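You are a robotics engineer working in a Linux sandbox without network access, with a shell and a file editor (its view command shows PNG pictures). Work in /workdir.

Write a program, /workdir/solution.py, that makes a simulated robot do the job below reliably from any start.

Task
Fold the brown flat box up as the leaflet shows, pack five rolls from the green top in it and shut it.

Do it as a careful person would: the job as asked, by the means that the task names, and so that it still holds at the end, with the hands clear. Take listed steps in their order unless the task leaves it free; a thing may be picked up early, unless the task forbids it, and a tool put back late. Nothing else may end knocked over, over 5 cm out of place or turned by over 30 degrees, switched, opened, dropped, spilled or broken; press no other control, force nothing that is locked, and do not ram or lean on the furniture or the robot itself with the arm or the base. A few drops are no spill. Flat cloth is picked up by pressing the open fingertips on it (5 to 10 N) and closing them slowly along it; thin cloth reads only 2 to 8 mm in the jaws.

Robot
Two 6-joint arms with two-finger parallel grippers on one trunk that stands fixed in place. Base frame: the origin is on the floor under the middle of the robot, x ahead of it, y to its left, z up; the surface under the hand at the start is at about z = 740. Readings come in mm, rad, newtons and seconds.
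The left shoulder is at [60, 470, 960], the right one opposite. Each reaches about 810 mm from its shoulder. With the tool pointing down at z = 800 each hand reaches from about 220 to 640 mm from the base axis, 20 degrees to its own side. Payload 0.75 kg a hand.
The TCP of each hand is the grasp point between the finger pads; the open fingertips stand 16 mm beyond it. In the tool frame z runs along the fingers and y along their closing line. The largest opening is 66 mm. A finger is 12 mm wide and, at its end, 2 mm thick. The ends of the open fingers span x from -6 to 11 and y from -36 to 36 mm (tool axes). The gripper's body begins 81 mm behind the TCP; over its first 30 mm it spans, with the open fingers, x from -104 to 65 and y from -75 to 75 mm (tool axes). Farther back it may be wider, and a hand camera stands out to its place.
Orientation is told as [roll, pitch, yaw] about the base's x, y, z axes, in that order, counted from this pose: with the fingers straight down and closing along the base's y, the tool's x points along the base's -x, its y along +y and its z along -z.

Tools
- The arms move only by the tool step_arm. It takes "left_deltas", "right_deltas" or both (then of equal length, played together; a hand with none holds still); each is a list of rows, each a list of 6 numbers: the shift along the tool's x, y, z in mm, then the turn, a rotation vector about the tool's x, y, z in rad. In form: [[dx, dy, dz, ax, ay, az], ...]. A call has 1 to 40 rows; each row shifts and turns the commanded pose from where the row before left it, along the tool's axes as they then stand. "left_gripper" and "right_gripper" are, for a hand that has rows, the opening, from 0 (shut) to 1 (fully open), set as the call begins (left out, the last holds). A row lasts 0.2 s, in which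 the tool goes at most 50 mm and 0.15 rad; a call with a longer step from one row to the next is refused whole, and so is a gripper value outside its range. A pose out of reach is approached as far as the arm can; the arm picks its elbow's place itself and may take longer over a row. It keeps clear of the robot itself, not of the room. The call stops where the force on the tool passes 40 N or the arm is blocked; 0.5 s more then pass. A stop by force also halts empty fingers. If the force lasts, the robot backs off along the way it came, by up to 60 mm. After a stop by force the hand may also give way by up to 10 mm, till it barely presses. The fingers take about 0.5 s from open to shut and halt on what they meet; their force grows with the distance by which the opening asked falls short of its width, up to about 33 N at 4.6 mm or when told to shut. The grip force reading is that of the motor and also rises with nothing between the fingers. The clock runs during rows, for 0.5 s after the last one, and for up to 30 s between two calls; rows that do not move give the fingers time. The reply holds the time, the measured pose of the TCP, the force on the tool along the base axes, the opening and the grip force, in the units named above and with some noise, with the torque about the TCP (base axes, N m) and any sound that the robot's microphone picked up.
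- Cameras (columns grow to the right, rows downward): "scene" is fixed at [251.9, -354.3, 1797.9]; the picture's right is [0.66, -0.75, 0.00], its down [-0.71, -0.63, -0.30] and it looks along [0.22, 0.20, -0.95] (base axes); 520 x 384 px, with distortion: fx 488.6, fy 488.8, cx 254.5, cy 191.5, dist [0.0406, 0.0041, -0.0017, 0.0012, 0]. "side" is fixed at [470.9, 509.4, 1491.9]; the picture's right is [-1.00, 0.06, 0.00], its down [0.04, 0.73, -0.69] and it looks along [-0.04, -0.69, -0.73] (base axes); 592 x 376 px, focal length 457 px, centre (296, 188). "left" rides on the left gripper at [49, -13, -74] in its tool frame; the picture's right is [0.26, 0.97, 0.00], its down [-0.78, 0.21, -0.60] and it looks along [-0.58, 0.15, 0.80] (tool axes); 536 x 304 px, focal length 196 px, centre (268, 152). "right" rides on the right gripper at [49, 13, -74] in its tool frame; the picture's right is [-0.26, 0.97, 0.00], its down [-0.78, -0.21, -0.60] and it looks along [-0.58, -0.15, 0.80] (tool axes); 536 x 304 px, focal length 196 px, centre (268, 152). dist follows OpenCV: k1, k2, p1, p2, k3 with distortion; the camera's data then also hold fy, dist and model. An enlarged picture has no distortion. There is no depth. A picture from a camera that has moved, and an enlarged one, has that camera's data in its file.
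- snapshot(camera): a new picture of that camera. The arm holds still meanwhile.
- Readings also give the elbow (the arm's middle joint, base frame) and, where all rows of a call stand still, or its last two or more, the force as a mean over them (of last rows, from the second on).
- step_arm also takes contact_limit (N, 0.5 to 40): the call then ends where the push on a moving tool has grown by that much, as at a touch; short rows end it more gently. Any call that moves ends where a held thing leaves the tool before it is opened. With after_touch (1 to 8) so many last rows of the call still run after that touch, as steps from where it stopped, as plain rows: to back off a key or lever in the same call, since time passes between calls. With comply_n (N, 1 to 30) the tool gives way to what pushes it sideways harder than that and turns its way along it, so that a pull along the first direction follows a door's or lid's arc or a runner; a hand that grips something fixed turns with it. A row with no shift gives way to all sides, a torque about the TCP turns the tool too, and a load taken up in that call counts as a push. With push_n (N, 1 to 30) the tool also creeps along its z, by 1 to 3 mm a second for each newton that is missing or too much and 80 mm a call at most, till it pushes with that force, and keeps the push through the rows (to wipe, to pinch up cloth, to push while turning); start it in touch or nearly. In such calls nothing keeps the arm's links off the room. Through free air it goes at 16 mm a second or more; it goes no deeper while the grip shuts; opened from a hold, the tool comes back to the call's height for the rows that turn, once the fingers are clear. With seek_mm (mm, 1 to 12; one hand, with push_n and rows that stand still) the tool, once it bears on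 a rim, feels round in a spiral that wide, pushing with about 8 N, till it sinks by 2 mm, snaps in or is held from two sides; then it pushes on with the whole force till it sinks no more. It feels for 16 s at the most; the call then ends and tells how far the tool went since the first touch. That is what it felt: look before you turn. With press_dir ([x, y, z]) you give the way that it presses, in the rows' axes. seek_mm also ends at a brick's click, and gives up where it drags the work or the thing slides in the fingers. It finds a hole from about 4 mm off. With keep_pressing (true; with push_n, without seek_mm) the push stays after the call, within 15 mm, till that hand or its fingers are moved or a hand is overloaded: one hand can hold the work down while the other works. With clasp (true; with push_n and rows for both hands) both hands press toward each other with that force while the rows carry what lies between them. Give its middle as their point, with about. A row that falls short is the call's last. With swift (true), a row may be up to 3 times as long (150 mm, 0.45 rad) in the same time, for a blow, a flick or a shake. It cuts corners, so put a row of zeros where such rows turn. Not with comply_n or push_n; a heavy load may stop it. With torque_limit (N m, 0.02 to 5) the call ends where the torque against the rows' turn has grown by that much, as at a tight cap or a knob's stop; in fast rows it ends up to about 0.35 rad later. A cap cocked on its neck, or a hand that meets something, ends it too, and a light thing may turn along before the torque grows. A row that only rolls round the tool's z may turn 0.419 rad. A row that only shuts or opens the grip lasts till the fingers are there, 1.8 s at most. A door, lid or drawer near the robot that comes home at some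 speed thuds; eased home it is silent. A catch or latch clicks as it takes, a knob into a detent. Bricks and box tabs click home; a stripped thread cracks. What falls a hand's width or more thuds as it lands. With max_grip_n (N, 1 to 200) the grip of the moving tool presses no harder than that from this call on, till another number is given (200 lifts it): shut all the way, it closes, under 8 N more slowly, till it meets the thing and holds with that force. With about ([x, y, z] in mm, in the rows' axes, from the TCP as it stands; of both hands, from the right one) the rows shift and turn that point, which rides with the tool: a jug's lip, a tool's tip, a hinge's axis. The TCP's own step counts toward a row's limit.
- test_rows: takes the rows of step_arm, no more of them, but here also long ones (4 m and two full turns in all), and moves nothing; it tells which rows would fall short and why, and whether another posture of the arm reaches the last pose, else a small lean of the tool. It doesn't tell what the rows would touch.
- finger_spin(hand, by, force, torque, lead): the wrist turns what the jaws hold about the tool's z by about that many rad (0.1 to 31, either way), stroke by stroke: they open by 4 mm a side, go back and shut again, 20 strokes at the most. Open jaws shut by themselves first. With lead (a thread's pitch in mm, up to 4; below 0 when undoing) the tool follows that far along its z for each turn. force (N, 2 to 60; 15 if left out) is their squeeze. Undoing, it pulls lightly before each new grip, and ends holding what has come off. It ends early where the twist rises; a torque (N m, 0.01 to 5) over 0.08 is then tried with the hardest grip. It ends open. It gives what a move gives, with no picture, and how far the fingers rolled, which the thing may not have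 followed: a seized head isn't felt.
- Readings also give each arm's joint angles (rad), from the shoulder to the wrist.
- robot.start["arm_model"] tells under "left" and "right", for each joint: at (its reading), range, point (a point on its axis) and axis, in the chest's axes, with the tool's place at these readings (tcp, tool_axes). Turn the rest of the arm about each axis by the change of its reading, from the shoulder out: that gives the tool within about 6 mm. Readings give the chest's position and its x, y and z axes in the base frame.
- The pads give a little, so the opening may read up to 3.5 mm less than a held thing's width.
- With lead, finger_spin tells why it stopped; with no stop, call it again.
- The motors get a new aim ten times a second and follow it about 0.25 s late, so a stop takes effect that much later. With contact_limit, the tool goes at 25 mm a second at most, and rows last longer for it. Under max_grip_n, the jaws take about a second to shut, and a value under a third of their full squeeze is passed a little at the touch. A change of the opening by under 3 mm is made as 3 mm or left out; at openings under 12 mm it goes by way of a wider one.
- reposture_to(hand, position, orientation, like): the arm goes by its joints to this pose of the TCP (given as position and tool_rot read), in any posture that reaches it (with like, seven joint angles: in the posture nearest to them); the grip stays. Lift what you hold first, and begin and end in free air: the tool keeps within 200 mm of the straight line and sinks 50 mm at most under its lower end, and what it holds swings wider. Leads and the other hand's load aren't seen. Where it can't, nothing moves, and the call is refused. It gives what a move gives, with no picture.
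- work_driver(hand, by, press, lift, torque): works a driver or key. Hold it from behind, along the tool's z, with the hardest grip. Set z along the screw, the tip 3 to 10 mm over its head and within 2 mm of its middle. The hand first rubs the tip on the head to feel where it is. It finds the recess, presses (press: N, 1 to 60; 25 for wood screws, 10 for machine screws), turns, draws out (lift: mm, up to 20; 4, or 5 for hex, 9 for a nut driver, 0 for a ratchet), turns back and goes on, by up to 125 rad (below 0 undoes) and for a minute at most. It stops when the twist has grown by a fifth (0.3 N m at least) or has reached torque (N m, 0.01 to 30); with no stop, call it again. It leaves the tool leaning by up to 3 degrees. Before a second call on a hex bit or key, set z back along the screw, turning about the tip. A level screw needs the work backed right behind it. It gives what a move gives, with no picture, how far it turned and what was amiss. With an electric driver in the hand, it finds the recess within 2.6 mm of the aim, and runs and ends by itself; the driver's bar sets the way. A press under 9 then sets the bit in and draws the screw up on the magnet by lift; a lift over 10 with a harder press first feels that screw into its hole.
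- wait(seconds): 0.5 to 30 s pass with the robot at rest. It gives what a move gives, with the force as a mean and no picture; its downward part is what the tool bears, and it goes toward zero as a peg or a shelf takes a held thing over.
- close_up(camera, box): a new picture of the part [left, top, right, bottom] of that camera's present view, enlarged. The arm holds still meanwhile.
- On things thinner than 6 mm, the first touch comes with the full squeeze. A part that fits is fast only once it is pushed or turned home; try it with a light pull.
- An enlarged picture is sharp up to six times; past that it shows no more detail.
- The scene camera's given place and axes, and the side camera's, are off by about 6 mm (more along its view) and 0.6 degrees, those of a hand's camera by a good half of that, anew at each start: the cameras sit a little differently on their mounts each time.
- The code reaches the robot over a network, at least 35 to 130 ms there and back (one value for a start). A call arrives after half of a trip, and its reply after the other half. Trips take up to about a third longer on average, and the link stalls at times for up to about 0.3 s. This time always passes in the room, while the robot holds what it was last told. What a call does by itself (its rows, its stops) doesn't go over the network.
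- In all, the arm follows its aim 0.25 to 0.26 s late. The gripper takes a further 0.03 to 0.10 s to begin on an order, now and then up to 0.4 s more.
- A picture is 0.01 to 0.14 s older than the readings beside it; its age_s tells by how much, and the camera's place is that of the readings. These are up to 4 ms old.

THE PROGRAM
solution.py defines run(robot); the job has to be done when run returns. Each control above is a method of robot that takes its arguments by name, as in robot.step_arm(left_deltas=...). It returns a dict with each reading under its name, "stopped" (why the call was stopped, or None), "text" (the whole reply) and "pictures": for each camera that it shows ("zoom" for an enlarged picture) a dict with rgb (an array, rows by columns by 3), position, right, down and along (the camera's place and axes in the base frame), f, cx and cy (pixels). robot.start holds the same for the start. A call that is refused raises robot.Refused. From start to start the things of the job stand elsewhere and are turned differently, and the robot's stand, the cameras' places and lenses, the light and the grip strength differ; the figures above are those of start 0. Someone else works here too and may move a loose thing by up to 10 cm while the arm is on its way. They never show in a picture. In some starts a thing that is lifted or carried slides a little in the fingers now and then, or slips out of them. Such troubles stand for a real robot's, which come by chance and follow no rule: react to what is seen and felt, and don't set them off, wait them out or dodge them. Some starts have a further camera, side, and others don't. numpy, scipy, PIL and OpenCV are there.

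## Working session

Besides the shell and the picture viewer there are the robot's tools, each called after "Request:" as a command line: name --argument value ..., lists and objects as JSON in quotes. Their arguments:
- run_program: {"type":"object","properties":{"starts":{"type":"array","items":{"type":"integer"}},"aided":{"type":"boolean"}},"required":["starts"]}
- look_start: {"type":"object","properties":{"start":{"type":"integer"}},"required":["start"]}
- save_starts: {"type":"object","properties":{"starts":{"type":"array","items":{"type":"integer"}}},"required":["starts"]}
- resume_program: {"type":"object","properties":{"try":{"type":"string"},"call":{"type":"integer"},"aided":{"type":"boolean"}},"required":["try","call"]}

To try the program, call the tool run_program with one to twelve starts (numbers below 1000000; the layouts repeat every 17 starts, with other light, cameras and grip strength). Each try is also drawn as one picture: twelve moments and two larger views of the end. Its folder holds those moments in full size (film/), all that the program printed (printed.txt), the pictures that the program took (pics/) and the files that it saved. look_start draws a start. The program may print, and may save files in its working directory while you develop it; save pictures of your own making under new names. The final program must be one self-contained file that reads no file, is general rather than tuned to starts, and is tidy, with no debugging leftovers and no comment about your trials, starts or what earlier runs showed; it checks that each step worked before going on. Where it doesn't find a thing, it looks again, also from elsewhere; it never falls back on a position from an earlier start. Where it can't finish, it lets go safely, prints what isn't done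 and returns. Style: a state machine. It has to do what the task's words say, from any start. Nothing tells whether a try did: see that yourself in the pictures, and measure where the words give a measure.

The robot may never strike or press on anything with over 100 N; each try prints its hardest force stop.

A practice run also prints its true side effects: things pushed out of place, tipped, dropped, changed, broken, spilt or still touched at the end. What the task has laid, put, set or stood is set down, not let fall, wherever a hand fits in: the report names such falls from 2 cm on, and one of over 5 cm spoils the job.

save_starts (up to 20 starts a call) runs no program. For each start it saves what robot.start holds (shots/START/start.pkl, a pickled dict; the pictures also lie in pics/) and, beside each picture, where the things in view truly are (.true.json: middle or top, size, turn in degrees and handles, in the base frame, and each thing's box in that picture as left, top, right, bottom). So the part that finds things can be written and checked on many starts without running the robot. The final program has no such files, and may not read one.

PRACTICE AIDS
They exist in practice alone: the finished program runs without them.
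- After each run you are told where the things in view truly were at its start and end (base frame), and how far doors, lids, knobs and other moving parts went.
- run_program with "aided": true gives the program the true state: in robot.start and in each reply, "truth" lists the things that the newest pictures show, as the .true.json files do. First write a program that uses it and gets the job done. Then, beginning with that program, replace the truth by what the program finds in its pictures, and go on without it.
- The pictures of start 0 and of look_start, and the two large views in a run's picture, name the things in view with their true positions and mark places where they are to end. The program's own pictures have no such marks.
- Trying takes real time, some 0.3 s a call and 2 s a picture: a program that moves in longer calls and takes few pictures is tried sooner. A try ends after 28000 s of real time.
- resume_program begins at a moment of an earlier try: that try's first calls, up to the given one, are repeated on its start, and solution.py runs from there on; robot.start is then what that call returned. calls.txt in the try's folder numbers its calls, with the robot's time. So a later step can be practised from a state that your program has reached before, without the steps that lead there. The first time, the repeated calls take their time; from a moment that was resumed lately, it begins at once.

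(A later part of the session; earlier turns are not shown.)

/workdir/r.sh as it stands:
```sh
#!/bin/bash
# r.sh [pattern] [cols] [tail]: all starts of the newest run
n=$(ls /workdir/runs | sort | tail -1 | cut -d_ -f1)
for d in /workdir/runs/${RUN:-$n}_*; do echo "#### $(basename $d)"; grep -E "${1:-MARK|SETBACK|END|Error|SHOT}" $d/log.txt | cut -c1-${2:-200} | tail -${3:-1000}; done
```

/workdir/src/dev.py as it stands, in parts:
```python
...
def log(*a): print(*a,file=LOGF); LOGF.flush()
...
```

Request:
run_program --starts '[3,5,7,9,11,12,13,16]' --aided true

```text
start 3: the program ran to its end; ended at 1231 s after 796 calls; force stops 0; side effects: none; picture: runs/082_start3/film.png
truly, at the start (base frame, mm): brown flat box middle [439.0, -175.0, 741.0], turned -178.0 degrees; roll middle [385.0, 89.0, 750.0], turned -90.0 degrees; brown flat box inside top [439.0, -176.0, 743.0], turned -178.0 degrees; roll middle [476.0, 84.0, 750.0], turned 18.0 degrees; roll middle [625.0, 83.0, 750.0], turned 81.0 degrees; roll middle [556.0, 180.0, 750.0], turned 83.0 degrees; roll middle [418.0, 168.0, 750.0], turned -23.0 degrees; brown flat box right front ear middle [303.0, -71.0, 741.0], turned to -0.0 degrees (shut 90.0, open 0.0); brown flat box right side middle [306.0, -179.0, 741.0], turned to 0.0 degrees (shut 90.0, open 0.0); brown flat box front wall middle [436.0, -66.0, 741.0], turned to -0.0 degrees (shut 90.0, open 0.0); brown flat box wall top middle [435.0, -37.0, 741.0], turned to -0.0 degrees (shut 90.0, open 0.0); brown flat box inner wall middle [434.0, -7.0, 741.0], turned to -0.0 degrees (shut 90.0, open 0.0); brown flat box right back ear middle [309.0, -286.0, 741.0], turned to 0.0 degrees (shut 90.0, open 0.0); brown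 flat box back wall middle [442.0, -283.0, 741.0], turned to -0.0 degrees (shut 90.0, open 0.0); brown flat box left front ear middle [568.0, -63.0, 741.0], turned to -0.0 degrees (shut 90.0, open 0.0); brown flat box left side middle [572.0, -171.0, 741.0], turned to 0.0 degrees (shut 90.0, open 0.0)
truly, at the end (base frame, mm): brown flat box middle [400.0, 21.0, 741.0], turned -179.0 degrees; roll middle [352.0, -23.0, 753.0], turned -145.0 degrees; brown flat box inside top [400.0, 19.0, 743.0], turned -179.0 degrees; roll middle [353.0, 54.0, 753.0], turned -6.0 degrees; roll middle [447.0, 59.0, 753.0], turned 38.0 degrees; roll middle [448.0, -21.0, 753.0], turned 6.0 degrees; roll middle [399.0, 19.0, 753.0], turned 119.0 degrees; hinge pin middle [439.0, 622.0, 759.0], turned -90.0 degrees; hinge pin middle [477.0, 622.0, 759.0], turned -90.0 degrees; hinge pin middle [515.0, 622.0, 759.0], turned -90.0 degrees; pin rest middle [495.0, 625.0, 750.0], turned -90.0 degrees; hinge pin middle [553.0, 622.0, 759.0], turned -90.0 degrees; brown flat box wall top middle [398.0, 100.0, 795.0], turned to 83.1 degrees (shut 90.0, open 0.0); brown flat box right front ear middle [321.0, 98.0, 768.0], turned to 89.6 degrees (shut 90.0, open 0.0); brown flat box front wall middle [398.0, 103.0, 768.0], turned to 89.5 degrees (shut 90.0, open 0.0); brown flat box inner wall middle [399.0, 96.0, 769.0], turned to 96.0 degrees (shut 90.0, open 0.0)
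truly, parts that move: brown flat box right front ear turns from 90 (shut) to 0 (open) degrees: -0 at the start, -4.6 to 167.3 on the way, 89.6 at the end; brown flat box right side turns from 90 (shut) to 0 (open) degrees: 0 at the start, 0 to 135.9 on the way, 89.4 at the end; brown flat box front wall turns from 90 (shut) to 0 (open) degrees: -0 at the start, -1.5 to 93.6 on the way, 89.5 at the end; brown flat box wall top turns from 90 (shut) to 0 (open) degrees: -0 at the start, -0.1 to 98.3 on the way, 83.1 at the end; brown flat box inner wall turns from 90 (shut) to 0 (open) degrees: -0 at the start, -1.4 to 108.4 on the way, 96 at the end; brown flat box right back ear turns from 90 (shut) to 0 (open) degrees: 0 at the start, -4.6 to 168.1 on the way, 89.5 at the end; brown flat box back wall turns from 90 (shut) to 0 (open) degrees: -0 at the start, -2.7 to 90.5 on the way, 88.3 at the end; brown flat box left front ear turns from 90 (shut) to 0 (open) degrees: -0 at the start, -19.3 to 172 on the way, 89.6 at the end

start 5: the program ran to its end; ended at 1498 s after 869 calls; force stops 6, the hardest at 48 N; side effects: band box front is still touched; picture: runs/082_start5/film.png
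truly, at the start (base frame, mm): brown flat box middle [481.0, -305.0, 741.0], turned -163.0 degrees; roll middle [437.0, -16.0, 750.0], turned 14.0 degrees; brown flat box inside top [481.0, -306.0, 743.0], turned -163.0 degrees; roll middle [361.0, -34.0, 750.0], turned -86.0 degrees; roll middle [390.0, 119.0, 750.0], turned -11.0 degrees; roll middle [506.0, 76.0, 750.0], turned 55.0 degrees; roll middle [592.0, -81.0, 750.0], turned 110.0 degrees; brown flat box right side middle [353.0, -344.0, 741.0], turned to 0.0 degrees (shut 90.0, open 0.0); brown flat box right front ear middle [322.0, -241.0, 741.0], turned to -0.0 degrees (shut 90.0, open 0.0); brown flat box front wall middle [449.0, -201.0, 741.0], turned to -0.0 degrees (shut 90.0, open 0.0); brown flat box wall top middle [440.0, -172.0, 741.0], turned to -0.0 degrees (shut 90.0, open 0.0); brown flat box inner wall middle [431.0, -144.0, 741.0], turned to -0.0 degrees (shut 90.0, open 0.0); brown flat box right back ear middle [385.0, -446.0, 741.0], turned to 0.0 degrees (shut 90.0, open 0.0); brown flat box back wall middle [512.0, -408.0, 741.0], turned to -0.0 degrees (shut 90.0, open 0.0); brown flat box left side middle [608.0, -265.0, 741.0], turned to 0.0 degrees (shut 90.0, open 0.0); brown flat box left front ear middle [576.0, -163.0, 741.0], turned to -0.0 degrees (shut 90.0, open 0.0)
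truly, at the end (base frame, mm): brown flat box middle [403.0, 32.0, 741.0], turned -177.0 degrees; roll middle [357.0, -12.0, 753.0], turned -51.0 degrees; brown flat box inside top [403.0, 30.0, 743.0], turned -177.0 degrees; roll middle [449.0, 72.0, 753.0], turned 8.0 degrees; roll middle [354.0, 67.0, 753.0], turned -20.0 degrees; roll middle [452.0, -9.0, 753.0], turned -39.0 degrees; roll middle [401.0, 31.0, 753.0], turned -179.0 degrees; brown flat box wall top middle [400.0, 110.0, 795.0], turned to 80.4 degrees (shut 90.0, open 0.0); brown flat box front wall middle [400.0, 113.0, 768.0], turned to 89.5 degrees (shut 90.0, open 0.0); brown flat box inner wall middle [400.0, 106.0, 770.0], turned to 98.7 degrees (shut 90.0, open 0.0); brown flat box left front ear middle [478.0, 113.0, 769.0], turned to 89.6 degrees (shut 90.0, open 0.0); brown flat box right front ear middle [322.0, 106.0, 769.0], turned to 89.6 degrees (shut 90.0, open 0.0); brown flat box back wall middle [408.0, -69.0, 760.0], turned to 44.8 degrees (shut 90.0, open 0.0); brown flat box lid middle [409.0, -105.0, 853.0], turned to 32.0 degrees (shut 90.0, open 0.0); brown flat box left side middle [510.0, 36.0, 768.0], turned to 88.7 degrees (shut 90.0, open 0.0); brown flat box left back ear middle [485.0, -43.0, 769.0], turned to 90.3 degrees (shut 90.0, open 0.0)
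truly, parts that move: brown flat box right side turns from 90 (shut) to 0 (open) degrees: 0 at the start, 0 to 142.1 on the way, 88.7 at the end; brown flat box right front ear turns from 90 (shut) to 0 (open) degrees: -0 at the start, -16.2 to 167.5 on the way, 89.6 at the end; brown flat box front wall turns from 90 (shut) to 0 (open) degrees: -0 at the start, -0.8 to 91 on the way, 89.5 at the end; brown flat box wall top turns from 90 (shut) to 0 (open) degrees: -0 at the start, -0 to 97.8 on the way, 80.4 at the end; brown flat box inner wall turns from 90 (shut) to 0 (open) degrees: -0 at the start, -0 to 110.4 on the way, 98.7 at the end; brown flat box right back ear turns from 90 (shut) to 0 (open) degrees: 0 at the start, -16.2 to 172 on the way, 92.1 at the end; brown flat box back wall turns from 90 (shut) to 0 (open) degrees: -0 at the start, -0.9 to 90.5 on the way, 44.8 at the end; brown flat box left side turns from 90 (shut) to 0 (open) degrees: 0 at the start, 0 to 139.1 on the way, 88.7 at the end

start 7: the program ran to its end; ended at 1525 s after 926 calls; force stops 6, the hardest at 40 N; side effects: band box front is still touched; band box lid is still touched; picture: runs/082_start7/film.png
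truly, at the start (base frame, mm): brown flat box middle [447.0, -117.0, 741.0], turned 138.0 degrees; roll middle [539.0, 266.0, 750.0], turned 88.0 degrees; brown flat box inside top [446.0, -119.0, 743.0], turned 138.0 degrees; roll middle [321.0, 251.0, 750.0], turned -20.0 degrees; roll middle [431.0, 160.0, 750.0], turned -4.0 degrees; roll middle [559.0, 164.0, 750.0], turned 111.0 degrees; roll middle [328.0, 173.0, 750.0], turned -90.0 degrees; brown flat box right back ear middle [276.0, -108.0, 741.0], turned to 0.0 degrees (shut 90.0, open 0.0); brown flat box right side middle [349.0, -28.0, 741.0], turned to 0.0 degrees (shut 90.0, open 0.0); brown flat box back wall middle [375.0, -198.0, 741.0], turned to -0.0 degrees (shut 90.0, open 0.0); brown flat box right lid wing middle [212.0, -194.0, 741.0], turned to 0.0 degrees (shut 90.0, open 0.0); brown flat box right front ear middle [421.0, 52.0, 741.0], turned to -0.0 degrees (shut 90.0, open 0.0); brown flat box lid middle [305.0, -274.0, 741.0], turned to -0.0 degrees (shut 90.0, open 0.0); brown flat box front wall middle [520.0, -37.0, 741.0], turned to -0.0 degrees (shut 90.0, open 0.0); brown flat box wall top middle [540.0, -15.0, 741.0], turned to -0.0 degrees (shut 90.0, open 0.0); brown flat box left back ear middle [474.0, -286.0, 741.0], turned to 0.0 degrees (shut 90.0, open 0.0)
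truly, at the end (base frame, mm): brown flat box middle [427.0, 111.0, 741.0], turned -171.0 degrees; roll middle [479.0, 75.0, 753.0], turned 124.0 degrees; brown flat box inside top [427.0, 109.0, 743.0], turned -171.0 degrees; roll middle [426.0, 107.0, 753.0], turned 41.0 degrees; roll middle [385.0, 60.0, 753.0], turned -61.0 degrees; roll middle [468.0, 157.0, 753.0], turned -122.0 degrees; roll middle [371.0, 144.0, 753.0], turned 29.0 degrees; brown flat box wall top middle [414.0, 188.0, 795.0], turned to 80.0 degrees (shut 90.0, open 0.0); brown flat box front wall middle [414.0, 192.0, 768.0], turned to 89.6 degrees (shut 90.0, open 0.0); brown flat box inner wall middle [415.0, 185.0, 770.0], turned to 99.1 degrees (shut 90.0, open 0.0); brown flat box back wall middle [439.0, 31.0, 768.0], turned to 90.6 degrees (shut 90.0, open 0.0); brown flat box left back ear middle [515.0, 48.0, 769.0], turned to 94.4 degrees (shut 90.0, open 0.0); brown flat box left front ear middle [491.0, 200.0, 769.0], turned to 89.9 degrees (shut 90.0, open 0.0); brown flat box lid middle [431.0, 80.0, 853.0], turned to 39.6 degrees (shut 90.0, open 0.0); brown flat box right front ear middle [337.0, 176.0, 769.0], turned to 90.0 degrees (shut 90.0, open 0.0); brown flat box right back ear middle [361.0, 24.0, 769.0], turned to 94.4 degrees (shut 90.0, open 0.0)
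truly, parts that move: brown flat box right back ear turns from 90 (shut) to 0 (open) degrees: 0 at the start, -4.9 to 169.1 on the way, 94.4 at the end; brown flat box right side turns from 90 (shut) to 0 (open) degrees: 0 at the start, 0 to 137.2 on the way, 88.7 at the end; brown flat box back wall turns from 90 (shut) to 0 (open) degrees: -0 at the start, -2 to 90.7 on the way, 90.6 at the end; brown flat box right lid wing turns from 90 (shut) to 0 (open) degrees: 0 at the start, -0.5 to 152.8 on the way, 75.1 at the end; brown flat box right front ear turns from 90 (shut) to 0 (open) degrees: -0 at the start, -4.9 to 166.5 on the way, 90 at the end; brown flat box lid turns from 90 (shut) to 0 (open) degrees: -0 at the start, -0.6 to 40.2 on the way, 39.6 at the end; brown flat box front wall turns from 90 (shut) to 0 (open) degrees: -0 at the start, -0.2 to 90.8 on the way, 89.6 at the end; brown flat box wall top turns from 90 (shut) to 0 (open) degrees: -0 at the start, -0.1 to 96.7 on the way, 80 at the end

start 9: the program ran to its end; ended at 1367 s after 853 calls; force stops 2, the hardest at 58 N; side effects: none; picture: runs/082_start9/film.png
truly, at the start (base frame, mm): brown flat box middle [457.0, -232.0, 741.0], turned 165.0 degrees; roll middle [394.0, 25.0, 750.0], turned 20.0 degrees; brown flat box inside top [457.0, -233.0, 743.0], turned 165.0 degrees; roll middle [327.0, 132.0, 750.0], turned 78.0 degrees; roll middle [534.0, 42.0, 750.0], turned 75.0 degrees; roll middle [297.0, -58.0, 750.0], turned -117.0 degrees; roll middle [289.0, 32.0, 750.0], turned -45.0 degrees; brown flat box back wall middle [428.0, -336.0, 741.0], turned to -0.0 degrees (shut 90.0, open 0.0); brown flat box right back ear middle [300.0, -300.0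, 741.0], turned to 0.0 degrees (shut 90.0, open 0.0); brown flat box left back ear middle [557.0, -370.0, 741.0], turned to 0.0 degrees (shut 90.0, open 0.0); brown flat box lid middle [401.0, -435.0, 741.0], turned to 0.0 degrees (shut 90.0, open 0.0); brown flat box right front ear middle [357.0, -93.0, 741.0], turned to -0.0 degrees (shut 90.0, open 0.0); brown flat box right side middle [329.0, -197.0, 741.0], turned to 0.0 degrees (shut 90.0, open 0.0); brown flat box left side middle [585.0, -267.0, 741.0], turned to 0.0 degrees (shut 90.0, open 0.0); brown flat box front wall middle [486.0, -127.0, 741.0], turned to -0.0 degrees (shut 90.0, open 0.0); brown flat box right lid wing middle [282.0, -406.0, 741.0], turned to 0.0 degrees (shut 90.0, open 0.0)
truly, at the end (base frame, mm): brown flat box middle [391.0, 65.0, 741.0], turned 180.0 degrees; roll middle [440.0, 99.0, 753.0], turned 27.0 degrees; roll middle [344.0, 21.0, 753.0], turned -72.0 degrees; roll middle [439.0, 18.0, 753.0], turned -15.0 degrees; roll middle [345.0, 101.0, 753.0], turned -139.0 degrees; hinge pin middle [339.0, 572.0, 759.0], turned -90.0 degrees; hinge pin middle [377.0, 572.0, 759.0], turned -90.0 degrees; hinge pin middle [415.0, 572.0, 759.0], turned -90.0 degrees; pin rest middle [395.0, 575.0, 750.0], turned -90.0 degrees; hinge pin middle [453.0, 572.0, 759.0], turned -90.0 degrees; brown flat box wall top middle [391.0, 143.0, 795.0], turned to 89.1 degrees (shut 90.0, open 0.0); brown flat box right front ear middle [314.0, 143.0, 768.0], turned to 89.6 degrees (shut 90.0, open 0.0); brown flat box front wall middle [391.0, 147.0, 768.0], turned to 89.5 degrees (shut 90.0, open 0.0); brown flat box inner wall middle [391.0, 139.0, 769.0], turned to 90.2 degrees (shut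 90.0, open 0.0); brown flat box lid flap middle [391.0, 135.0, 766.0], turned to 86.8 degrees (shut 90.0, open 0.0); brown flat box left front ear middle [469.0, 143.0, 768.0], turned to 89.6 degrees (shut 90.0, open 0.0)
truly, parts that move: brown flat box back wall turns from 90 (shut) to 0 (open) degrees: -0 at the start, -0.6 to 90.5 on the way, 89.1 at the end; brown flat box right back ear turns from 90 (shut) to 0 (open) degrees: 0 at the start, -7.9 to 172 on the way, 90 at the end; brown flat box left back ear turns from 90 (shut) to 0 (open) degrees: 0 at the start, -11.2 to 169.7 on the way, 89.6 at the end; brown flat box lid turns from 90 (shut) to 0 (open) degrees: 0 at the start, -1.5 to 93.3 on the way, 93.3 at the end; brown flat box right front ear turns from 90 (shut) to 0 (open) degrees: -0 at the start, -7.9 to 169.3 on the way, 89.6 at the end; brown flat box right side turns from 90 (shut) to 0 (open) degrees: 0 at the start, 0 to 138.3 on the way, 89.6 at the end; brown flat box left side turns from 90 (shut) to 0 (open) degrees: 0 at the start, 0 to 139.8 on the way, 89.6 at the end; brown flat box front wall turns from 90 (shut) to 0 (open) degrees: -0 at the start, -0.2 to 90.8 on the way, 89.5 at the end

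start 11: the program ran to its end; ended at 1235 s after 692 calls; force stops 0; side effects: band box is still touched; picture: runs/082_start11/film.png
truly, at the start (base frame, mm): brown flat box middle [411.0, -333.0, 741.0], turned -154.0 degrees; roll middle [450.0, 52.0, 750.0], turned 51.0 degrees; brown flat box inside top [411.0, -335.0, 743.0], turned -154.0 degrees; roll middle [335.0, 18.0, 750.0], turned -39.0 degrees; roll middle [332.0, -74.0, 750.0], turned -115.0 degrees; roll middle [564.0, -101.0, 750.0], turned 132.0 degrees; roll middle [453.0, -73.0, 750.0], turned 11.0 degrees; hinge pin middle [389.0, 472.0, 759.0], turned -90.0 degrees; hinge pin middle [427.0, 472.0, 759.0], turned -90.0 degrees; hinge pin middle [465.0, 472.0, 759.0], turned -90.0 degrees; pin rest middle [445.0, 475.0, 750.0], turned -90.0 degrees; hinge pin middle [503.0, 472.0, 759.0], turned -90.0 degrees; brown flat box back wall middle [457.0, -431.0, 741.0], turned to -0.0 degrees (shut 90.0, open 0.0); brown flat box right back ear middle [337.0, -487.0, 741.0], turned to 0.0 degrees (shut 90.0, open 0.0); brown flat box right side middle [291.0, -390.0, 741.0], turned to 0.0 degrees (shut 90.0, open 0.0); brown flat box lid middle [502.0, -524.0, 741.0], turned to 0.0 degrees (shut 90.0, open 0.0)
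truly, at the end (base frame, mm): brown flat box middle [390.0, -100.0, 741.0], turned -179.0 degrees; roll middle [284.0, 185.0, 750.0], turned 49.0 degrees; brown flat box inside top [390.0, -102.0, 743.0], turned -179.0 degrees; roll middle [345.0, 179.0, 750.0], turned -24.0 degrees; roll middle [414.0, 179.0, 750.0], turned -90.0 degrees; roll middle [498.0, 188.0, 750.0], turned 34.0 degrees; roll middle [560.0, 180.0, 750.0], turned 177.0 degrees; brown flat box back wall middle [391.0, -208.0, 741.0], turned to 0.2 degrees (shut 90.0, open 0.0); brown flat box inner wall middle [389.0, 37.0, 783.0], turned to 54.9 degrees (shut 90.0, open 0.0); brown flat box right back ear middle [307.0, -180.0, 774.0], turned to 87.3 degrees (shut 90.0, open 0.0); brown flat box left back ear middle [478.0, -178.0, 776.0], turned to 88.6 degrees (shut 90.0, open 0.0); brown flat box wall top middle [389.0, 36.0, 755.0], turned to 27.2 degrees (shut 90.0, open 0.0); brown flat box front wall middle [389.0, 8.0, 747.0], turned to 12.2 degrees (shut 90.0, open 0.0); brown flat box left side middle [505.0, -99.0, 767.0], turned to 71.8 degrees (shut 90.0, open 0.0); brown flat box right side middle [278.0, -101.0, 767.0], turned to 77.2 degrees (shut 90.0, open 0.0); brown flat box lid middle [392.0, -311.0, 742.0], turned to -0.1 degrees (shut 90.0, open 0.0)
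truly, parts that move: brown flat box back wall turns from 90 (shut) to 0 (open) degrees: -0 at the start, -2.7 to 0.9 on the way, 0.2 at the end; brown flat box right back ear turns from 90 (shut) to 0 (open) degrees: 0 at the start, -15.7 to 169.5 on the way, 87.3 at the end; brown flat box right side turns from 90 (shut) to 0 (open) degrees: 0 at the start, 0 to 142.8 on the way, 77.2 at the end; brown flat box lid turns from 90 (shut) to 0 (open) degrees: 0 at the start, -0.4 to 0.2 on the way, -0.1 at the end; brown flat box right lid wing turns from 90 (shut) to 0 (open) degrees: 0 at the start, 0 to 0.7 on the way, 0.5 at the end; brown flat box left back ear turns from 90 (shut) to 0 (open) degrees: 0 at the start, -3.1 to 172 on the way, 88.6 at the end; brown flat box right front ear turns from 90 (shut) to 0 (open) degrees: -0 at the start, -15.6 to 167.1 on the way, 87.2 at the end; brown flat box front wall turns from 90 (shut) to 0 (open) degrees: -0 at the start, -0.9 to 91 on the way, 12.2 at the end

start 12: the program ran to its end; ended at 1304 s after 842 calls; force stops 1, the hardest at 40 N; side effects: none; picture: runs/082_start12/film.png
truly, at the start (base frame, mm): brown flat box middle [404.0, -219.0, 741.0], turned 168.0 degrees; roll middle [339.0, 84.0, 750.0], turned -14.0 degrees; brown flat box inside top [404.0, -221.0, 743.0], turned 168.0 degrees; roll middle [298.0, -11.0, 750.0], turned -103.0 degrees; roll middle [433.0, 36.0, 750.0], turned 9.0 degrees; roll middle [454.0, 170.0, 750.0], turned 45.0 degrees; roll middle [556.0, 2.0, 750.0], turned 101.0 degrees; brown flat box right side middle [274.0, -193.0, 741.0], turned to 0.0 degrees (shut 90.0, open 0.0); brown flat box front wall middle [426.0, -113.0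, 741.0], turned to -0.0 degrees (shut 90.0, open 0.0); brown flat box right front ear middle [296.0, -87.0, 741.0], turned to -0.0 degrees (shut 90.0, open 0.0); brown flat box wall top middle [432.0, -84.0, 741.0], turned to -0.0 degrees (shut 90.0, open 0.0); brown flat box back wall middle [383.0, -325.0, 741.0], turned to -0.0 degrees (shut 90.0, open 0.0); brown flat box right back ear middle [253.0, -298.0, 741.0], turned to 0.0 degrees (shut 90.0, open 0.0); brown flat box inner wall middle [438.0, -55.0, 741.0], turned to -0.0 degrees (shut 90.0, open 0.0); brown flat box left side middle [535.0, -246.0, 741.0], turned to 0.0 degrees (shut 90.0, open 0.0); brown flat box left front ear middle [556.0, -141.0, 741.0], turned to -0.0 degrees (shut 90.0, open 0.0)
truly, at the end (base frame, mm): brown flat box middle [394.0, 18.0, 741.0], turned -180.0 degrees; roll middle [392.0, 14.0, 753.0], turned 35.0 degrees; brown flat box inside top [394.0, 16.0, 743.0], turned -180.0 degrees; roll middle [344.0, -29.0, 753.0], turned -35.0 degrees; roll middle [441.0, 52.0, 753.0], turned 70.0 degrees; roll middle [343.0, 53.0, 753.0], turned -106.0 degrees; roll middle [440.0, -24.0, 753.0], turned -16.0 degrees; hinge pin middle [388.0, 572.0, 759.0], turned -90.0 degrees; hinge pin middle [426.0, 572.0, 759.0], turned -90.0 degrees; hinge pin middle [464.0, 572.0, 759.0], turned -90.0 degrees; pin rest middle [445.0, 575.0, 750.0], turned -90.0 degrees; hinge pin middle [502.0, 572.0, 759.0], turned -90.0 degrees; brown flat box wall top middle [393.0, 96.0, 795.0], turned to 81.9 degrees (shut 90.0, open 0.0); brown flat box right front ear middle [316.0, 95.0, 768.0], turned to 89.6 degrees (shut 90.0, open 0.0); brown flat box front wall middle [393.0, 99.0, 768.0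], turned to 89.5 degrees (shut 90.0, open 0.0); brown flat box inner wall middle [393.0, 92.0, 769.0], turned to 97.2 degrees (shut 90.0, open 0.0)
truly, parts that move: brown flat box right side turns from 90 (shut) to 0 (open) degrees: 0 at the start, 0 to 144.5 on the way, 89.6 at the end; brown flat box front wall turns from 90 (shut) to 0 (open) degrees: -0 at the start, -0.2 to 92.2 on the way, 89.5 at the end; brown flat box right front ear turns from 90 (shut) to 0 (open) degrees: -0 at the start, -20.4 to 171.6 on the way, 89.6 at the end; brown flat box wall top turns from 90 (shut) to 0 (open) degrees: -0 at the start, -0.1 to 98.4 on the way, 81.9 at the end; brown flat box back wall turns from 90 (shut) to 0 (open) degrees: -0 at the start, -1.4 to 90.5 on the way, 87.6 at the end; brown flat box right back ear turns from 90 (shut) to 0 (open) degrees: 0 at the start, -20.4 to 170.9 on the way, 89.6 at the end; brown flat box inner wall turns from 90 (shut) to 0 (open) degrees: -0 at the start, -1.4 to 111.1 on the way, 97.2 at the end; brown flat box left side turns from 90 (shut) to 0 (open) degrees: 0 at the start, 0 to 130.5 on the way, 89.2 at the end

start 13: the program ran to its end; ended at 1142 s after 696 calls; force stops 3, the hardest at 40 N; side effects: none; picture: runs/082_start13/film.png
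truly, at the start (base frame, mm): brown flat box middle [479.0, -197.0, 741.0], turned 167.0 degrees; roll middle [503.0, 81.0, 750.0], turned 87.0 degrees; brown flat box inside top [478.0, -199.0, 743.0], turned 167.0 degrees; roll middle [321.0, 63.0, 750.0], turned -100.0 degrees; roll middle [521.0, 210.0, 750.0], turned 50.0 degrees; roll middle [374.0, 164.0, 750.0], turned -63.0 degrees; roll middle [406.0, 54.0, 750.0], turned 21.0 degrees; brown flat box right side middle [349.0, -168.0, 741.0], turned to 0.0 degrees (shut 90.0, open 0.0); brown flat box right front ear middle [372.0, -63.0, 741.0], turned to -0.0 degrees (shut 90.0, open 0.0); brown flat box front wall middle [502.0, -92.0, 741.0], turned to -0.0 degrees (shut 90.0, open 0.0); brown flat box wall top middle [509.0, -63.0, 741.0], turned to -0.0 degrees (shut 90.0, open 0.0); brown flat box inner wall middle [515.0, -34.0, 741.0], turned to -0.0 degrees (shut 90.0, open 0.0); brown flat box right back ear middle [325.0, -273.0, 741.0], turned to 0.0 degrees (shut 90.0, open 0.0); brown flat box back wall middle [455.0, -303.0, 741.0], turned to -0.0 degrees (shut 90.0, open 0.0); brown flat box left side middle [609.0, -227.0, 741.0], turned to 0.0 degrees (shut 90.0, open 0.0); brown flat box left front ear middle [632.0, -122.0, 741.0], turned to -0.0 degrees (shut 90.0, open 0.0)
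truly, at the end (base frame, mm): brown flat box middle [402.0, -104.0, 742.0], turned 176.0 degrees; roll middle [288.0, 211.0, 750.0], turned -68.0 degrees; brown flat box inside top [402.0, -106.0, 743.0], turned 176.0 degrees; roll middle [355.0, 207.0, 750.0], turned 122.0 degrees; roll middle [421.0, 208.0, 750.0], turned -79.0 degrees; roll middle [585.0, 210.0, 750.0], turned 46.0 degrees; roll middle [521.0, 210.0, 750.0], turned 50.0 degrees; brown flat box left side middle [514.0, -112.0, 767.0], turned to 76.1 degrees (shut 90.0, open 0.0); brown flat box wall top middle [410.0, 9.0, 787.0], turned to 39.9 degrees (shut 90.0, open 0.0); brown flat box inner wall middle [408.0, -15.0, 800.0], turned to 65.9 degrees (shut 90.0, open 0.0); brown flat box left front ear middle [492.0, -30.0, 774.0], turned to 87.0 degrees (shut 90.0, open 0.0); brown flat box left back ear middle [480.0, -189.0, 774.0], turned to 88.2 degrees (shut 90.0, open 0.0); brown flat box front wall middle [409.0, -6.0, 763.0], turned to 52.8 degrees (shut 90.0, open 0.0); brown flat box right front ear middle [322.0, -18.0, 775.0], turned to 86.6 degrees (shut 90.0, open 0.0); brown flat box back wall middle [394.0, -212.0, 742.0], turned to -0.0 degrees (shut 90.0, open 0.0); brown flat box right side middle [289.0, -96.0, 767.0], turned to 74.8 degrees (shut 90.0, open 0.0)
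truly, parts that move: brown flat box right side turns from 90 (shut) to 0 (open) degrees: 0 at the start, 0 to 137.7 on the way, 74.8 at the end; brown flat box right front ear turns from 90 (shut) to 0 (open) degrees: -0 at the start, -6.5 to 166.3 on the way, 86.6 at the end; brown flat box front wall turns from 90 (shut) to 0 (open) degrees: -0 at the start, -0.7 to 91.9 on the way, 52.8 at the end; brown flat box wall top turns from 90 (shut) to 0 (open) degrees: -0 at the start, -0.1 to 76.9 on the way, 39.9 at the end; brown flat box inner wall turns from 90 (shut) to 0 (open) degrees: -0 at the start, -0.1 to 117.7 on the way, 65.9 at the end; brown flat box right back ear turns from 90 (shut) to 0 (open) degrees: 0 at the start, -6.4 to 167.2 on the way, 86.2 at the end; brown flat box back wall turns from 90 (shut) to 0 (open) degrees: -0 at the start, -2.2 to 2.5 on the way, -0 at the end; brown flat box left side turns from 90 (shut) to 0 (open) degrees: 0 at the start, 0 to 142.3 on the way, 76.1 at the end

start 16: the program ran to its end; ended at 724 s after 449 calls; force stops 0; side effects: none; picture: runs/082_start16/film.png
truly, at the start (base frame, mm): brown flat box middle [516.0, -298.0, 741.0], turned 171.0 degrees; roll middle [463.0, 67.0, 750.0], turned 26.0 degrees; brown flat box inside top [516.0, -299.0, 743.0], turned 171.0 degrees; roll middle [454.0, -17.0, 750.0], turned 19.0 degrees; roll middle [366.0, -48.0, 750.0], turned -107.0 degrees; roll middle [370.0, 103.0, 750.0], turned -11.0 degrees; roll middle [561.0, 12.0, 750.0], turned 140.0 degrees; brown flat box right side middle [385.0, -277.0, 741.0], turned to 0.0 degrees (shut 90.0, open 0.0); brown flat box right front ear middle [402.0, -171.0, 741.0],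 turned to -0.0 degrees (shut 90.0, open 0.0); brown flat box right back ear middle [368.0, -383.0, 741.0], turned to 0.0 degrees (shut 90.0, open 0.0); brown flat box front wall middle [533.0, -191.0, 741.0], turned to -0.0 degrees (shut 90.0, open 0.0); brown flat box wall top middle [538.0, -161.0, 741.0], turned to -0.0 degrees (shut 90.0, open 0.0); brown flat box inner wall middle [543.0, -132.0, 741.0], turned to -0.0 degrees (shut 90.0, open 0.0); brown flat box back wall middle [499.0, -405.0, 741.0], turned to -0.0 degrees (shut 90.0, open 0.0); brown flat box right lid wing middle [362.0, -490.0, 741.0], turned to 0.0 degrees (shut 90.0, open 0.0); brown flat box left side middle [648.0, -319.0, 741.0], turned to 0.0 degrees (shut 90.0, open 0.0)
truly, at the end (base frame, mm): brown flat box middle [387.0, -113.0, 742.0], turned -179.0 degrees; roll middle [330.0, 211.0, 750.0], turned -5.0 degrees; brown flat box inside top [387.0, -114.0, 743.0], turned -179.0 degrees; roll middle [394.0, 211.0, 750.0], turned 33.0 degrees; roll middle [457.0, 209.0, 750.0], turned 139.0 degrees; roll middle [526.0, 206.0, 750.0], turned 40.0 degrees; roll middle [593.0, 207.0, 750.0], turned -75.0 degrees; hinge pin middle [438.0, 572.0, 759.0], turned -90.0 degrees; hinge pin middle [476.0, 572.0, 759.0], turned -90.0 degrees; brown flat box lid flap middle [393.0, -422.0, 742.0], turned to 0.0 degrees (shut 90.0, open 0.0); hinge pin middle [514.0, 572.0, 759.0], turned -90.0 degrees; pin rest middle [495.0, 575.0, 750.0], turned -90.0 degrees; hinge pin middle [552.0, 572.0, 759.0], turned -90.0 degrees; brown flat box right lid wing middle [269.0, -329.0, 742.0], turned to 0.1 degrees (shut 90.0, open 0.0); brown flat box lid middle [391.0, -324.0, 741.0], turned to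 0.0 degrees (shut 90.0, open 0.0); brown flat box left lid wing middle [514.0, -325.0, 742.0], turned to 0.3 degrees (shut 90.0, open 0.0)
truly, parts that move: brown flat box right side turns from 90 (shut) to 0 (open) degrees: 0 at the start, 0 to 141.1 on the way, 74.1 at the end; brown flat box right front ear turns from 90 (shut) to 0 (open) degrees: -0 at the start, -13.5 to 168.2 on the way, 88.1 at the end; brown flat box right back ear turns from 90 (shut) to 0 (open) degrees: 0 at the start, -13.5 to 170.6 on the way, 89.6 at the end; brown flat box front wall turns from 90 (shut) to 0 (open) degrees: -0 at the start, -0.7 to 93.4 on the way, 51.3 at the end; brown flat box wall top turns from 90 (shut) to 0 (open) degrees: -0 at the start, -0.1 to 36.1 on the way, 16.2 at the end; brown flat box inner wall turns from 90 (shut) to 0 (open) degrees: -0 at the start, -0.1 to 118 on the way, 66.7 at the end; brown flat box back wall turns from 90 (shut) to 0 (open) degrees: -0 at the start, -0.1 to 2 on the way, -0 at the end; brown flat box right lid wing turns from 90 (shut) to 0 (open) degrees: 0 at the start, 0 to 0.1 on the way, 0.1 at the end
```

```bash
cd /workdir; ./r.sh "SETBACK|END|Error|SHOT" 190
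```

```text
#### 082_start11
!!! SETBACK lock the front wall has not locked check_front:1535 <- lock:1724
!!! SETBACK lock the box does not look as expected observe:1243 <- roll_lip_over:1493 <- lock:1721
!!! SETBACK lock the box does not look as expected observe:1243 <- hold_front:1369 <- lock:1728
!!! SETBACK front_wall the front wall does not stay up front_wall:1715
!!! SETBACK front_wall the front wall does not stay up front_wall:1715
!!! SETBACK front_wall the front wall does not stay up front_wall:1715
SHOT end FBE=89 FS=72 front=12 inner=55 NBE=87 NS=77 rim=27 box 390 -100 1 [[284.0, 185.0, 750.0, 0.0], [345.0, 179.0, 750.0, 0.0], [414.0, 179.0, 750.0, 0.0], [498.0, 188.0, 750.0, 0.0], [5
END real 612 offsets [ 1.6  0.8 -0.7 -4.5  0.1  3.4] [ 0.2 -0.1  0.3 -1.1  1.  -2.6]
#### 082_start12
SHOT end front=90 inner=97 NFE=90 rim=82 box 394 18 0 [[392.0, 14.0, 753.0, 0.0], [344.0, -29.0, 753.0, 0.0], [441.0, 52.0, 753.0, 0.0], [343.0, 53.0, 753.0, 0.0], [440.0, -24.0, 753.0, 0.0]
END real 682 offsets [-1.9 -0.4 -0.   4.4  0.4 -1.5] [ 0.7 -0.1  0.4 -0.5 -2.7  0.1]
#### 082_start13
!!! SETBACK lock the front wall has not locked check_front:1535 <- lock:1724
!!! SETBACK lock stopped in row 1 (left hand): the force on the tool passed its limit at 40 N (the readings are from after the stop); the commanded pose is now the measured one send:875 <- s
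!!! SETBACK lock stopped in row 3 (left hand): the force on the tool passed its limit at 40 N (the readings are from after the stop); the commanded pose is now the measured one send:875 <- p
!!! SETBACK lock the box does not look as expected observe:1243 <- roll_lip_over:1493 <- lock:1721
!!! SETBACK lock the box does not look as expected observe:1243 <- look_from:1251 <- look_at_front:1430 <- check_front:1533 <- lock:1724
!!! SETBACK lock the front wall has not locked check_front:1535 <- lock:1724
SHOT end FBE=88 FFE=87 FS=76 front=53 inner=66 NFE=87 NS=75 rim=40 box 402 -104 -4 [[288.0, 211.0, 750.0, 0.0], [355.0, 207.0, 750.0, 0.0], [421.0, 208.0, 750.0, 0.0], [585.0, 210.0, 750.0, 
END real 572 offsets [ 1.4  0.6 -1.1 -2.9  2.3 -2.2] [ 1.2  0.   0.5 -3.6  0.5  2.3]
#### 082_start16
!!! SETBACK lock the inner wall does not come to the front wall push_lip_down:1511 <- roll_lip_over:1494 <- lock:1721
!!! SETBACK front_wall a pose is out of the right hand's reach joints:806 <- plan:826 <- move:894 <- travel:924 <- bring:1351 <- front_wall:1708
!!! SETBACK front_wall a pose is out of the right hand's reach joints:806 <- plan:826 <- move:894 <- travel:924 <- bring:1351 <- front_wall:1708
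!!! SETBACK front_wall a pose is out of the right hand's reach joints:806 <- plan:826 <- move:894 <- travel:924 <- bring:1351 <- front_wall:1708
!!! SETBACK front_wall a pose is out of the right hand's reach joints:806 <- plan:826 <- move:894 <- travel:924 <- bring:1351 <- front_wall:1708
!!! SETBACK front_wall a pose is out of the right hand's reach joints:806 <- plan:826 <- move:894 <- travel:924 <- bring:1351 <- front_wall:1708
SHOT end  box 387 -113 1 [[330.0, 211.0, 750.0, 0.0], [394.0, 211.0, 750.0, 0.0], [457.0, 209.0, 750.0, 0.0], [526.0, 206.0, 750.0, 0.0], [593.0, 207.0, 750.0, 0.0]]
END real 368 offsets [-1.8 -0.  -0.1  3.5  1.4  4.5] [ 0.7 -0.2  0.3 -0.4 -2.6  0.1]
#### 082_start3
!!! SETBACK pack the roll is not in the jaws carry:1621 <- pack:1801
SHOT end front=90 inner=96 NFE=90 rim=83 box 400 21 1 [[352.0, -23.0, 753.0, 0.0], [353.0, 54.0, 753.0, 0.0], [447.0, 59.0, 753.0, 0.0], [448.0, -21.0, 753.0, 0.0], [399.0, 19.0, 753.0, 0.0]
END real 635 offsets [ 0.1 -0.   0.1 -0.6  1.2  2.3] [ 0.1 -0.5  0.7  0.8 -0.3  4.3]
#### 082_start5
!!! SETBACK shut stopped in row 1 (right hand): the force on the tool passed its limit at 48 N (the readings are from after the stop); the commanded pose is now the measured one send:875 <- 
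!!! SETBACK shut stopped in row 9 (right hand): the force on the tool passed its limit at 40 N (the readings are from after the stop); the commanded pose is now the measured one send:875 <- 
!!! SETBACK shut stopped in row 9 (right hand): the force on the tool passed its limit at 40 N (the readings are from after the stop); the commanded pose is now the measured one send:875 <- 
!!! SETBACK shut stopped in row 9 (right hand): the force on the tool passed its limit at 40 N (the readings are from after the stop); the commanded pose is now the measured one send:875 <- 
!!! SETBACK shut stopped in row 9 (right hand): the force on the tool passed its limit at 40 N (the readings are from after the stop); the commanded pose is now the measured one send:875 <- 
!!! SETBACK shut stopped in row 9 (right hand): the force on the tool passed its limit at 40 N (the readings are from after the stop); the commanded pose is now the measured one send:875 <- 
SHOT end back=45 FBE=90 FFE=90 FS=89 front=90 inner=99 lid=32 NFE=90 rim=80 box 403 32 3 [[357.0, -12.0, 753.0, 0.0], [449.0, 72.0, 753.0, 0.0], [354.0, 67.0, 753.0, 0.0], [452.0, -9.0, 753.
END real 784 offsets [-0.2 -0.1  0.1  1.3 -0.1 -0.7] [ 0.3  0.2  0.1 -0.9  0.5 -2.1]
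#### 082_start7
!!! SETBACK shut stopped in row 2 (right hand): the force on the tool passed its limit at 40 N (the readings are from after the stop); the commanded pose is now the measured one send:875 <- 
!!! SETBACK shut stopped in row 2 (right hand): the force on the tool passed its limit at 40 N (the readings are from after the stop); the commanded pose is now the measured one send:875 <- 
!!! SETBACK shut stopped in row 2 (right hand): the force on the tool passed its limit at 40 N (the readings are from after the stop); the commanded pose is now the measured one send:875 <- 
!!! SETBACK shut stopped in row 2 (right hand): the force on the tool passed its limit at 40 N (the readings are from after the stop); the commanded pose is now the measured one send:875 <- 
!!! SETBACK shut stopped in row 2 (right hand): the force on the tool passed its limit at 40 N (the readings are from after the stop); the commanded pose is now the measured one send:875 <- 
!!! SETBACK shut stopped in row 2 (right hand): the force on the tool passed its limit at 40 N (the readings are from after the stop); the commanded pose is now the measured one send:875 <- 
SHOT end back=91 FBE=94 FFE=90 front=90 inner=99 lid=40 NBE=94 NFE=90 rim=80 box 427 111 9 [[479.0, 75.0, 753.0, 0.0], [426.0, 107.0, 753.0, 0.0], [385.0, 60.0, 753.0, 0.0], [468.0, 157.0, 7
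END real 947 offsets [ 0.4  0.4 -0.8  0.5  1.   3.5] [ 1.7  0.3 -0.  -5.5  1.3  2.7]
#### 082_start9
!!! SETBACK to_rolls stopped in row 1 (left hand): the force on the tool passed its limit at 58 N (the readings are from after the stop); the commanded pose is now the measured one send:875 
SHOT end front=90 inner=90 NFE=90 rim=89 box 391 65 0 [[392.0, 64.0, 753.0, 0.0], [440.0, 99.0, 753.0, 0.0], [344.0, 21.0, 753.0, 0.0], [439.0, 18.0, 753.0, 0.0], [345.0, 101.0, 753.0, 0.0]]
END real 722 offsets [ 0.7  0.5 -0.4 -2.  -1.8  1.7] [-0.1  0.1  0.2 -0.5 -1.2  1.5]
```

```bash
cd /workdir; cat > seg.sh <<'E'
#!/bin/bash
# seg.sh RUN START from-call to-call [drop-keys-regex]
awk -v a=$3 -v b=$4 '{n=$1+0} n>=a&&n<=b || (/^!!!|^===/ && last>=a && last<=b) {print} n>0{last=n}' /workdir/runs/$(printf %03d $((10#$1)))_start$2/log.txt | sed -E "s/ (${5:-FBE|NBE})=[-0-9/]+//g; s/^([0-9]+) [0-9]+s /\1 /; s/\[stopped: stopped in row [0-9]+ \([a-z]+ hand\): the (held thing|force)[^]]*\]/[\1]/; s/:[0-9]{4} / /" | cut -c1-${6:-165}
E
chmod +x seg.sh; for s in 11 13 16; do grep -E "MARK (lip|back_ears|front_ears|front_wall|lock)" runs/082_start$s/log.txt | awk '{printf $3" "}'; echo; done; grep -E "look_at_front.*ok|SEE.*fold_flap" runs/082_start16/log.txt | tail -4 | cut -c1-170
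```

```text
lip.263 back_ears.312 front_ears.358 front_wall.396 lock.405 front_wall.462 lock.470 front_wall.505 lock.512 front_wall.569 front_wall.618 front_wall.658 
lip.253 back_ears.300 front_ears.346 front_wall.383 lock.392 front_wall.447 lock.455 front_wall.477 lock.485 front_wall.524 lock.532 front_wall.567 lock.584 front_wall.638 lock.646 
lip.265 back_ears.304 front_ears.351 front_wall.388 lock.397 front_wall.440 front_wall.442 front_wall.444 front_wall.446 front_wall.448 
286 SEE right fold_flap:1391 ok clash 0.03 0.1s box 406 -271 4.2 err [4.2 2.  0.2] rim=12/4 inner=0/9
304 SEE right fold_flap:1386 ok clash 0.02 0.3s box 412 -287 7.2 err [4.2 1.2 0.2] rim=22/5 inner=1/22
390 SEE left look_at_front:1430 ok clash 0.02 0.7s box 399 -85 -0.1 err [4.7 0.5 0.9] rim=16/5 inner=8/22 NFE=84/88
397 SEE left look_at_front:1430 ok clash 0.02 0.7s box 399 -86 -0.4 err [4.5 0.8 0.6] front=43/44 rim=21/7 inner=12/23 NS=63/68 NFE=84/88
```

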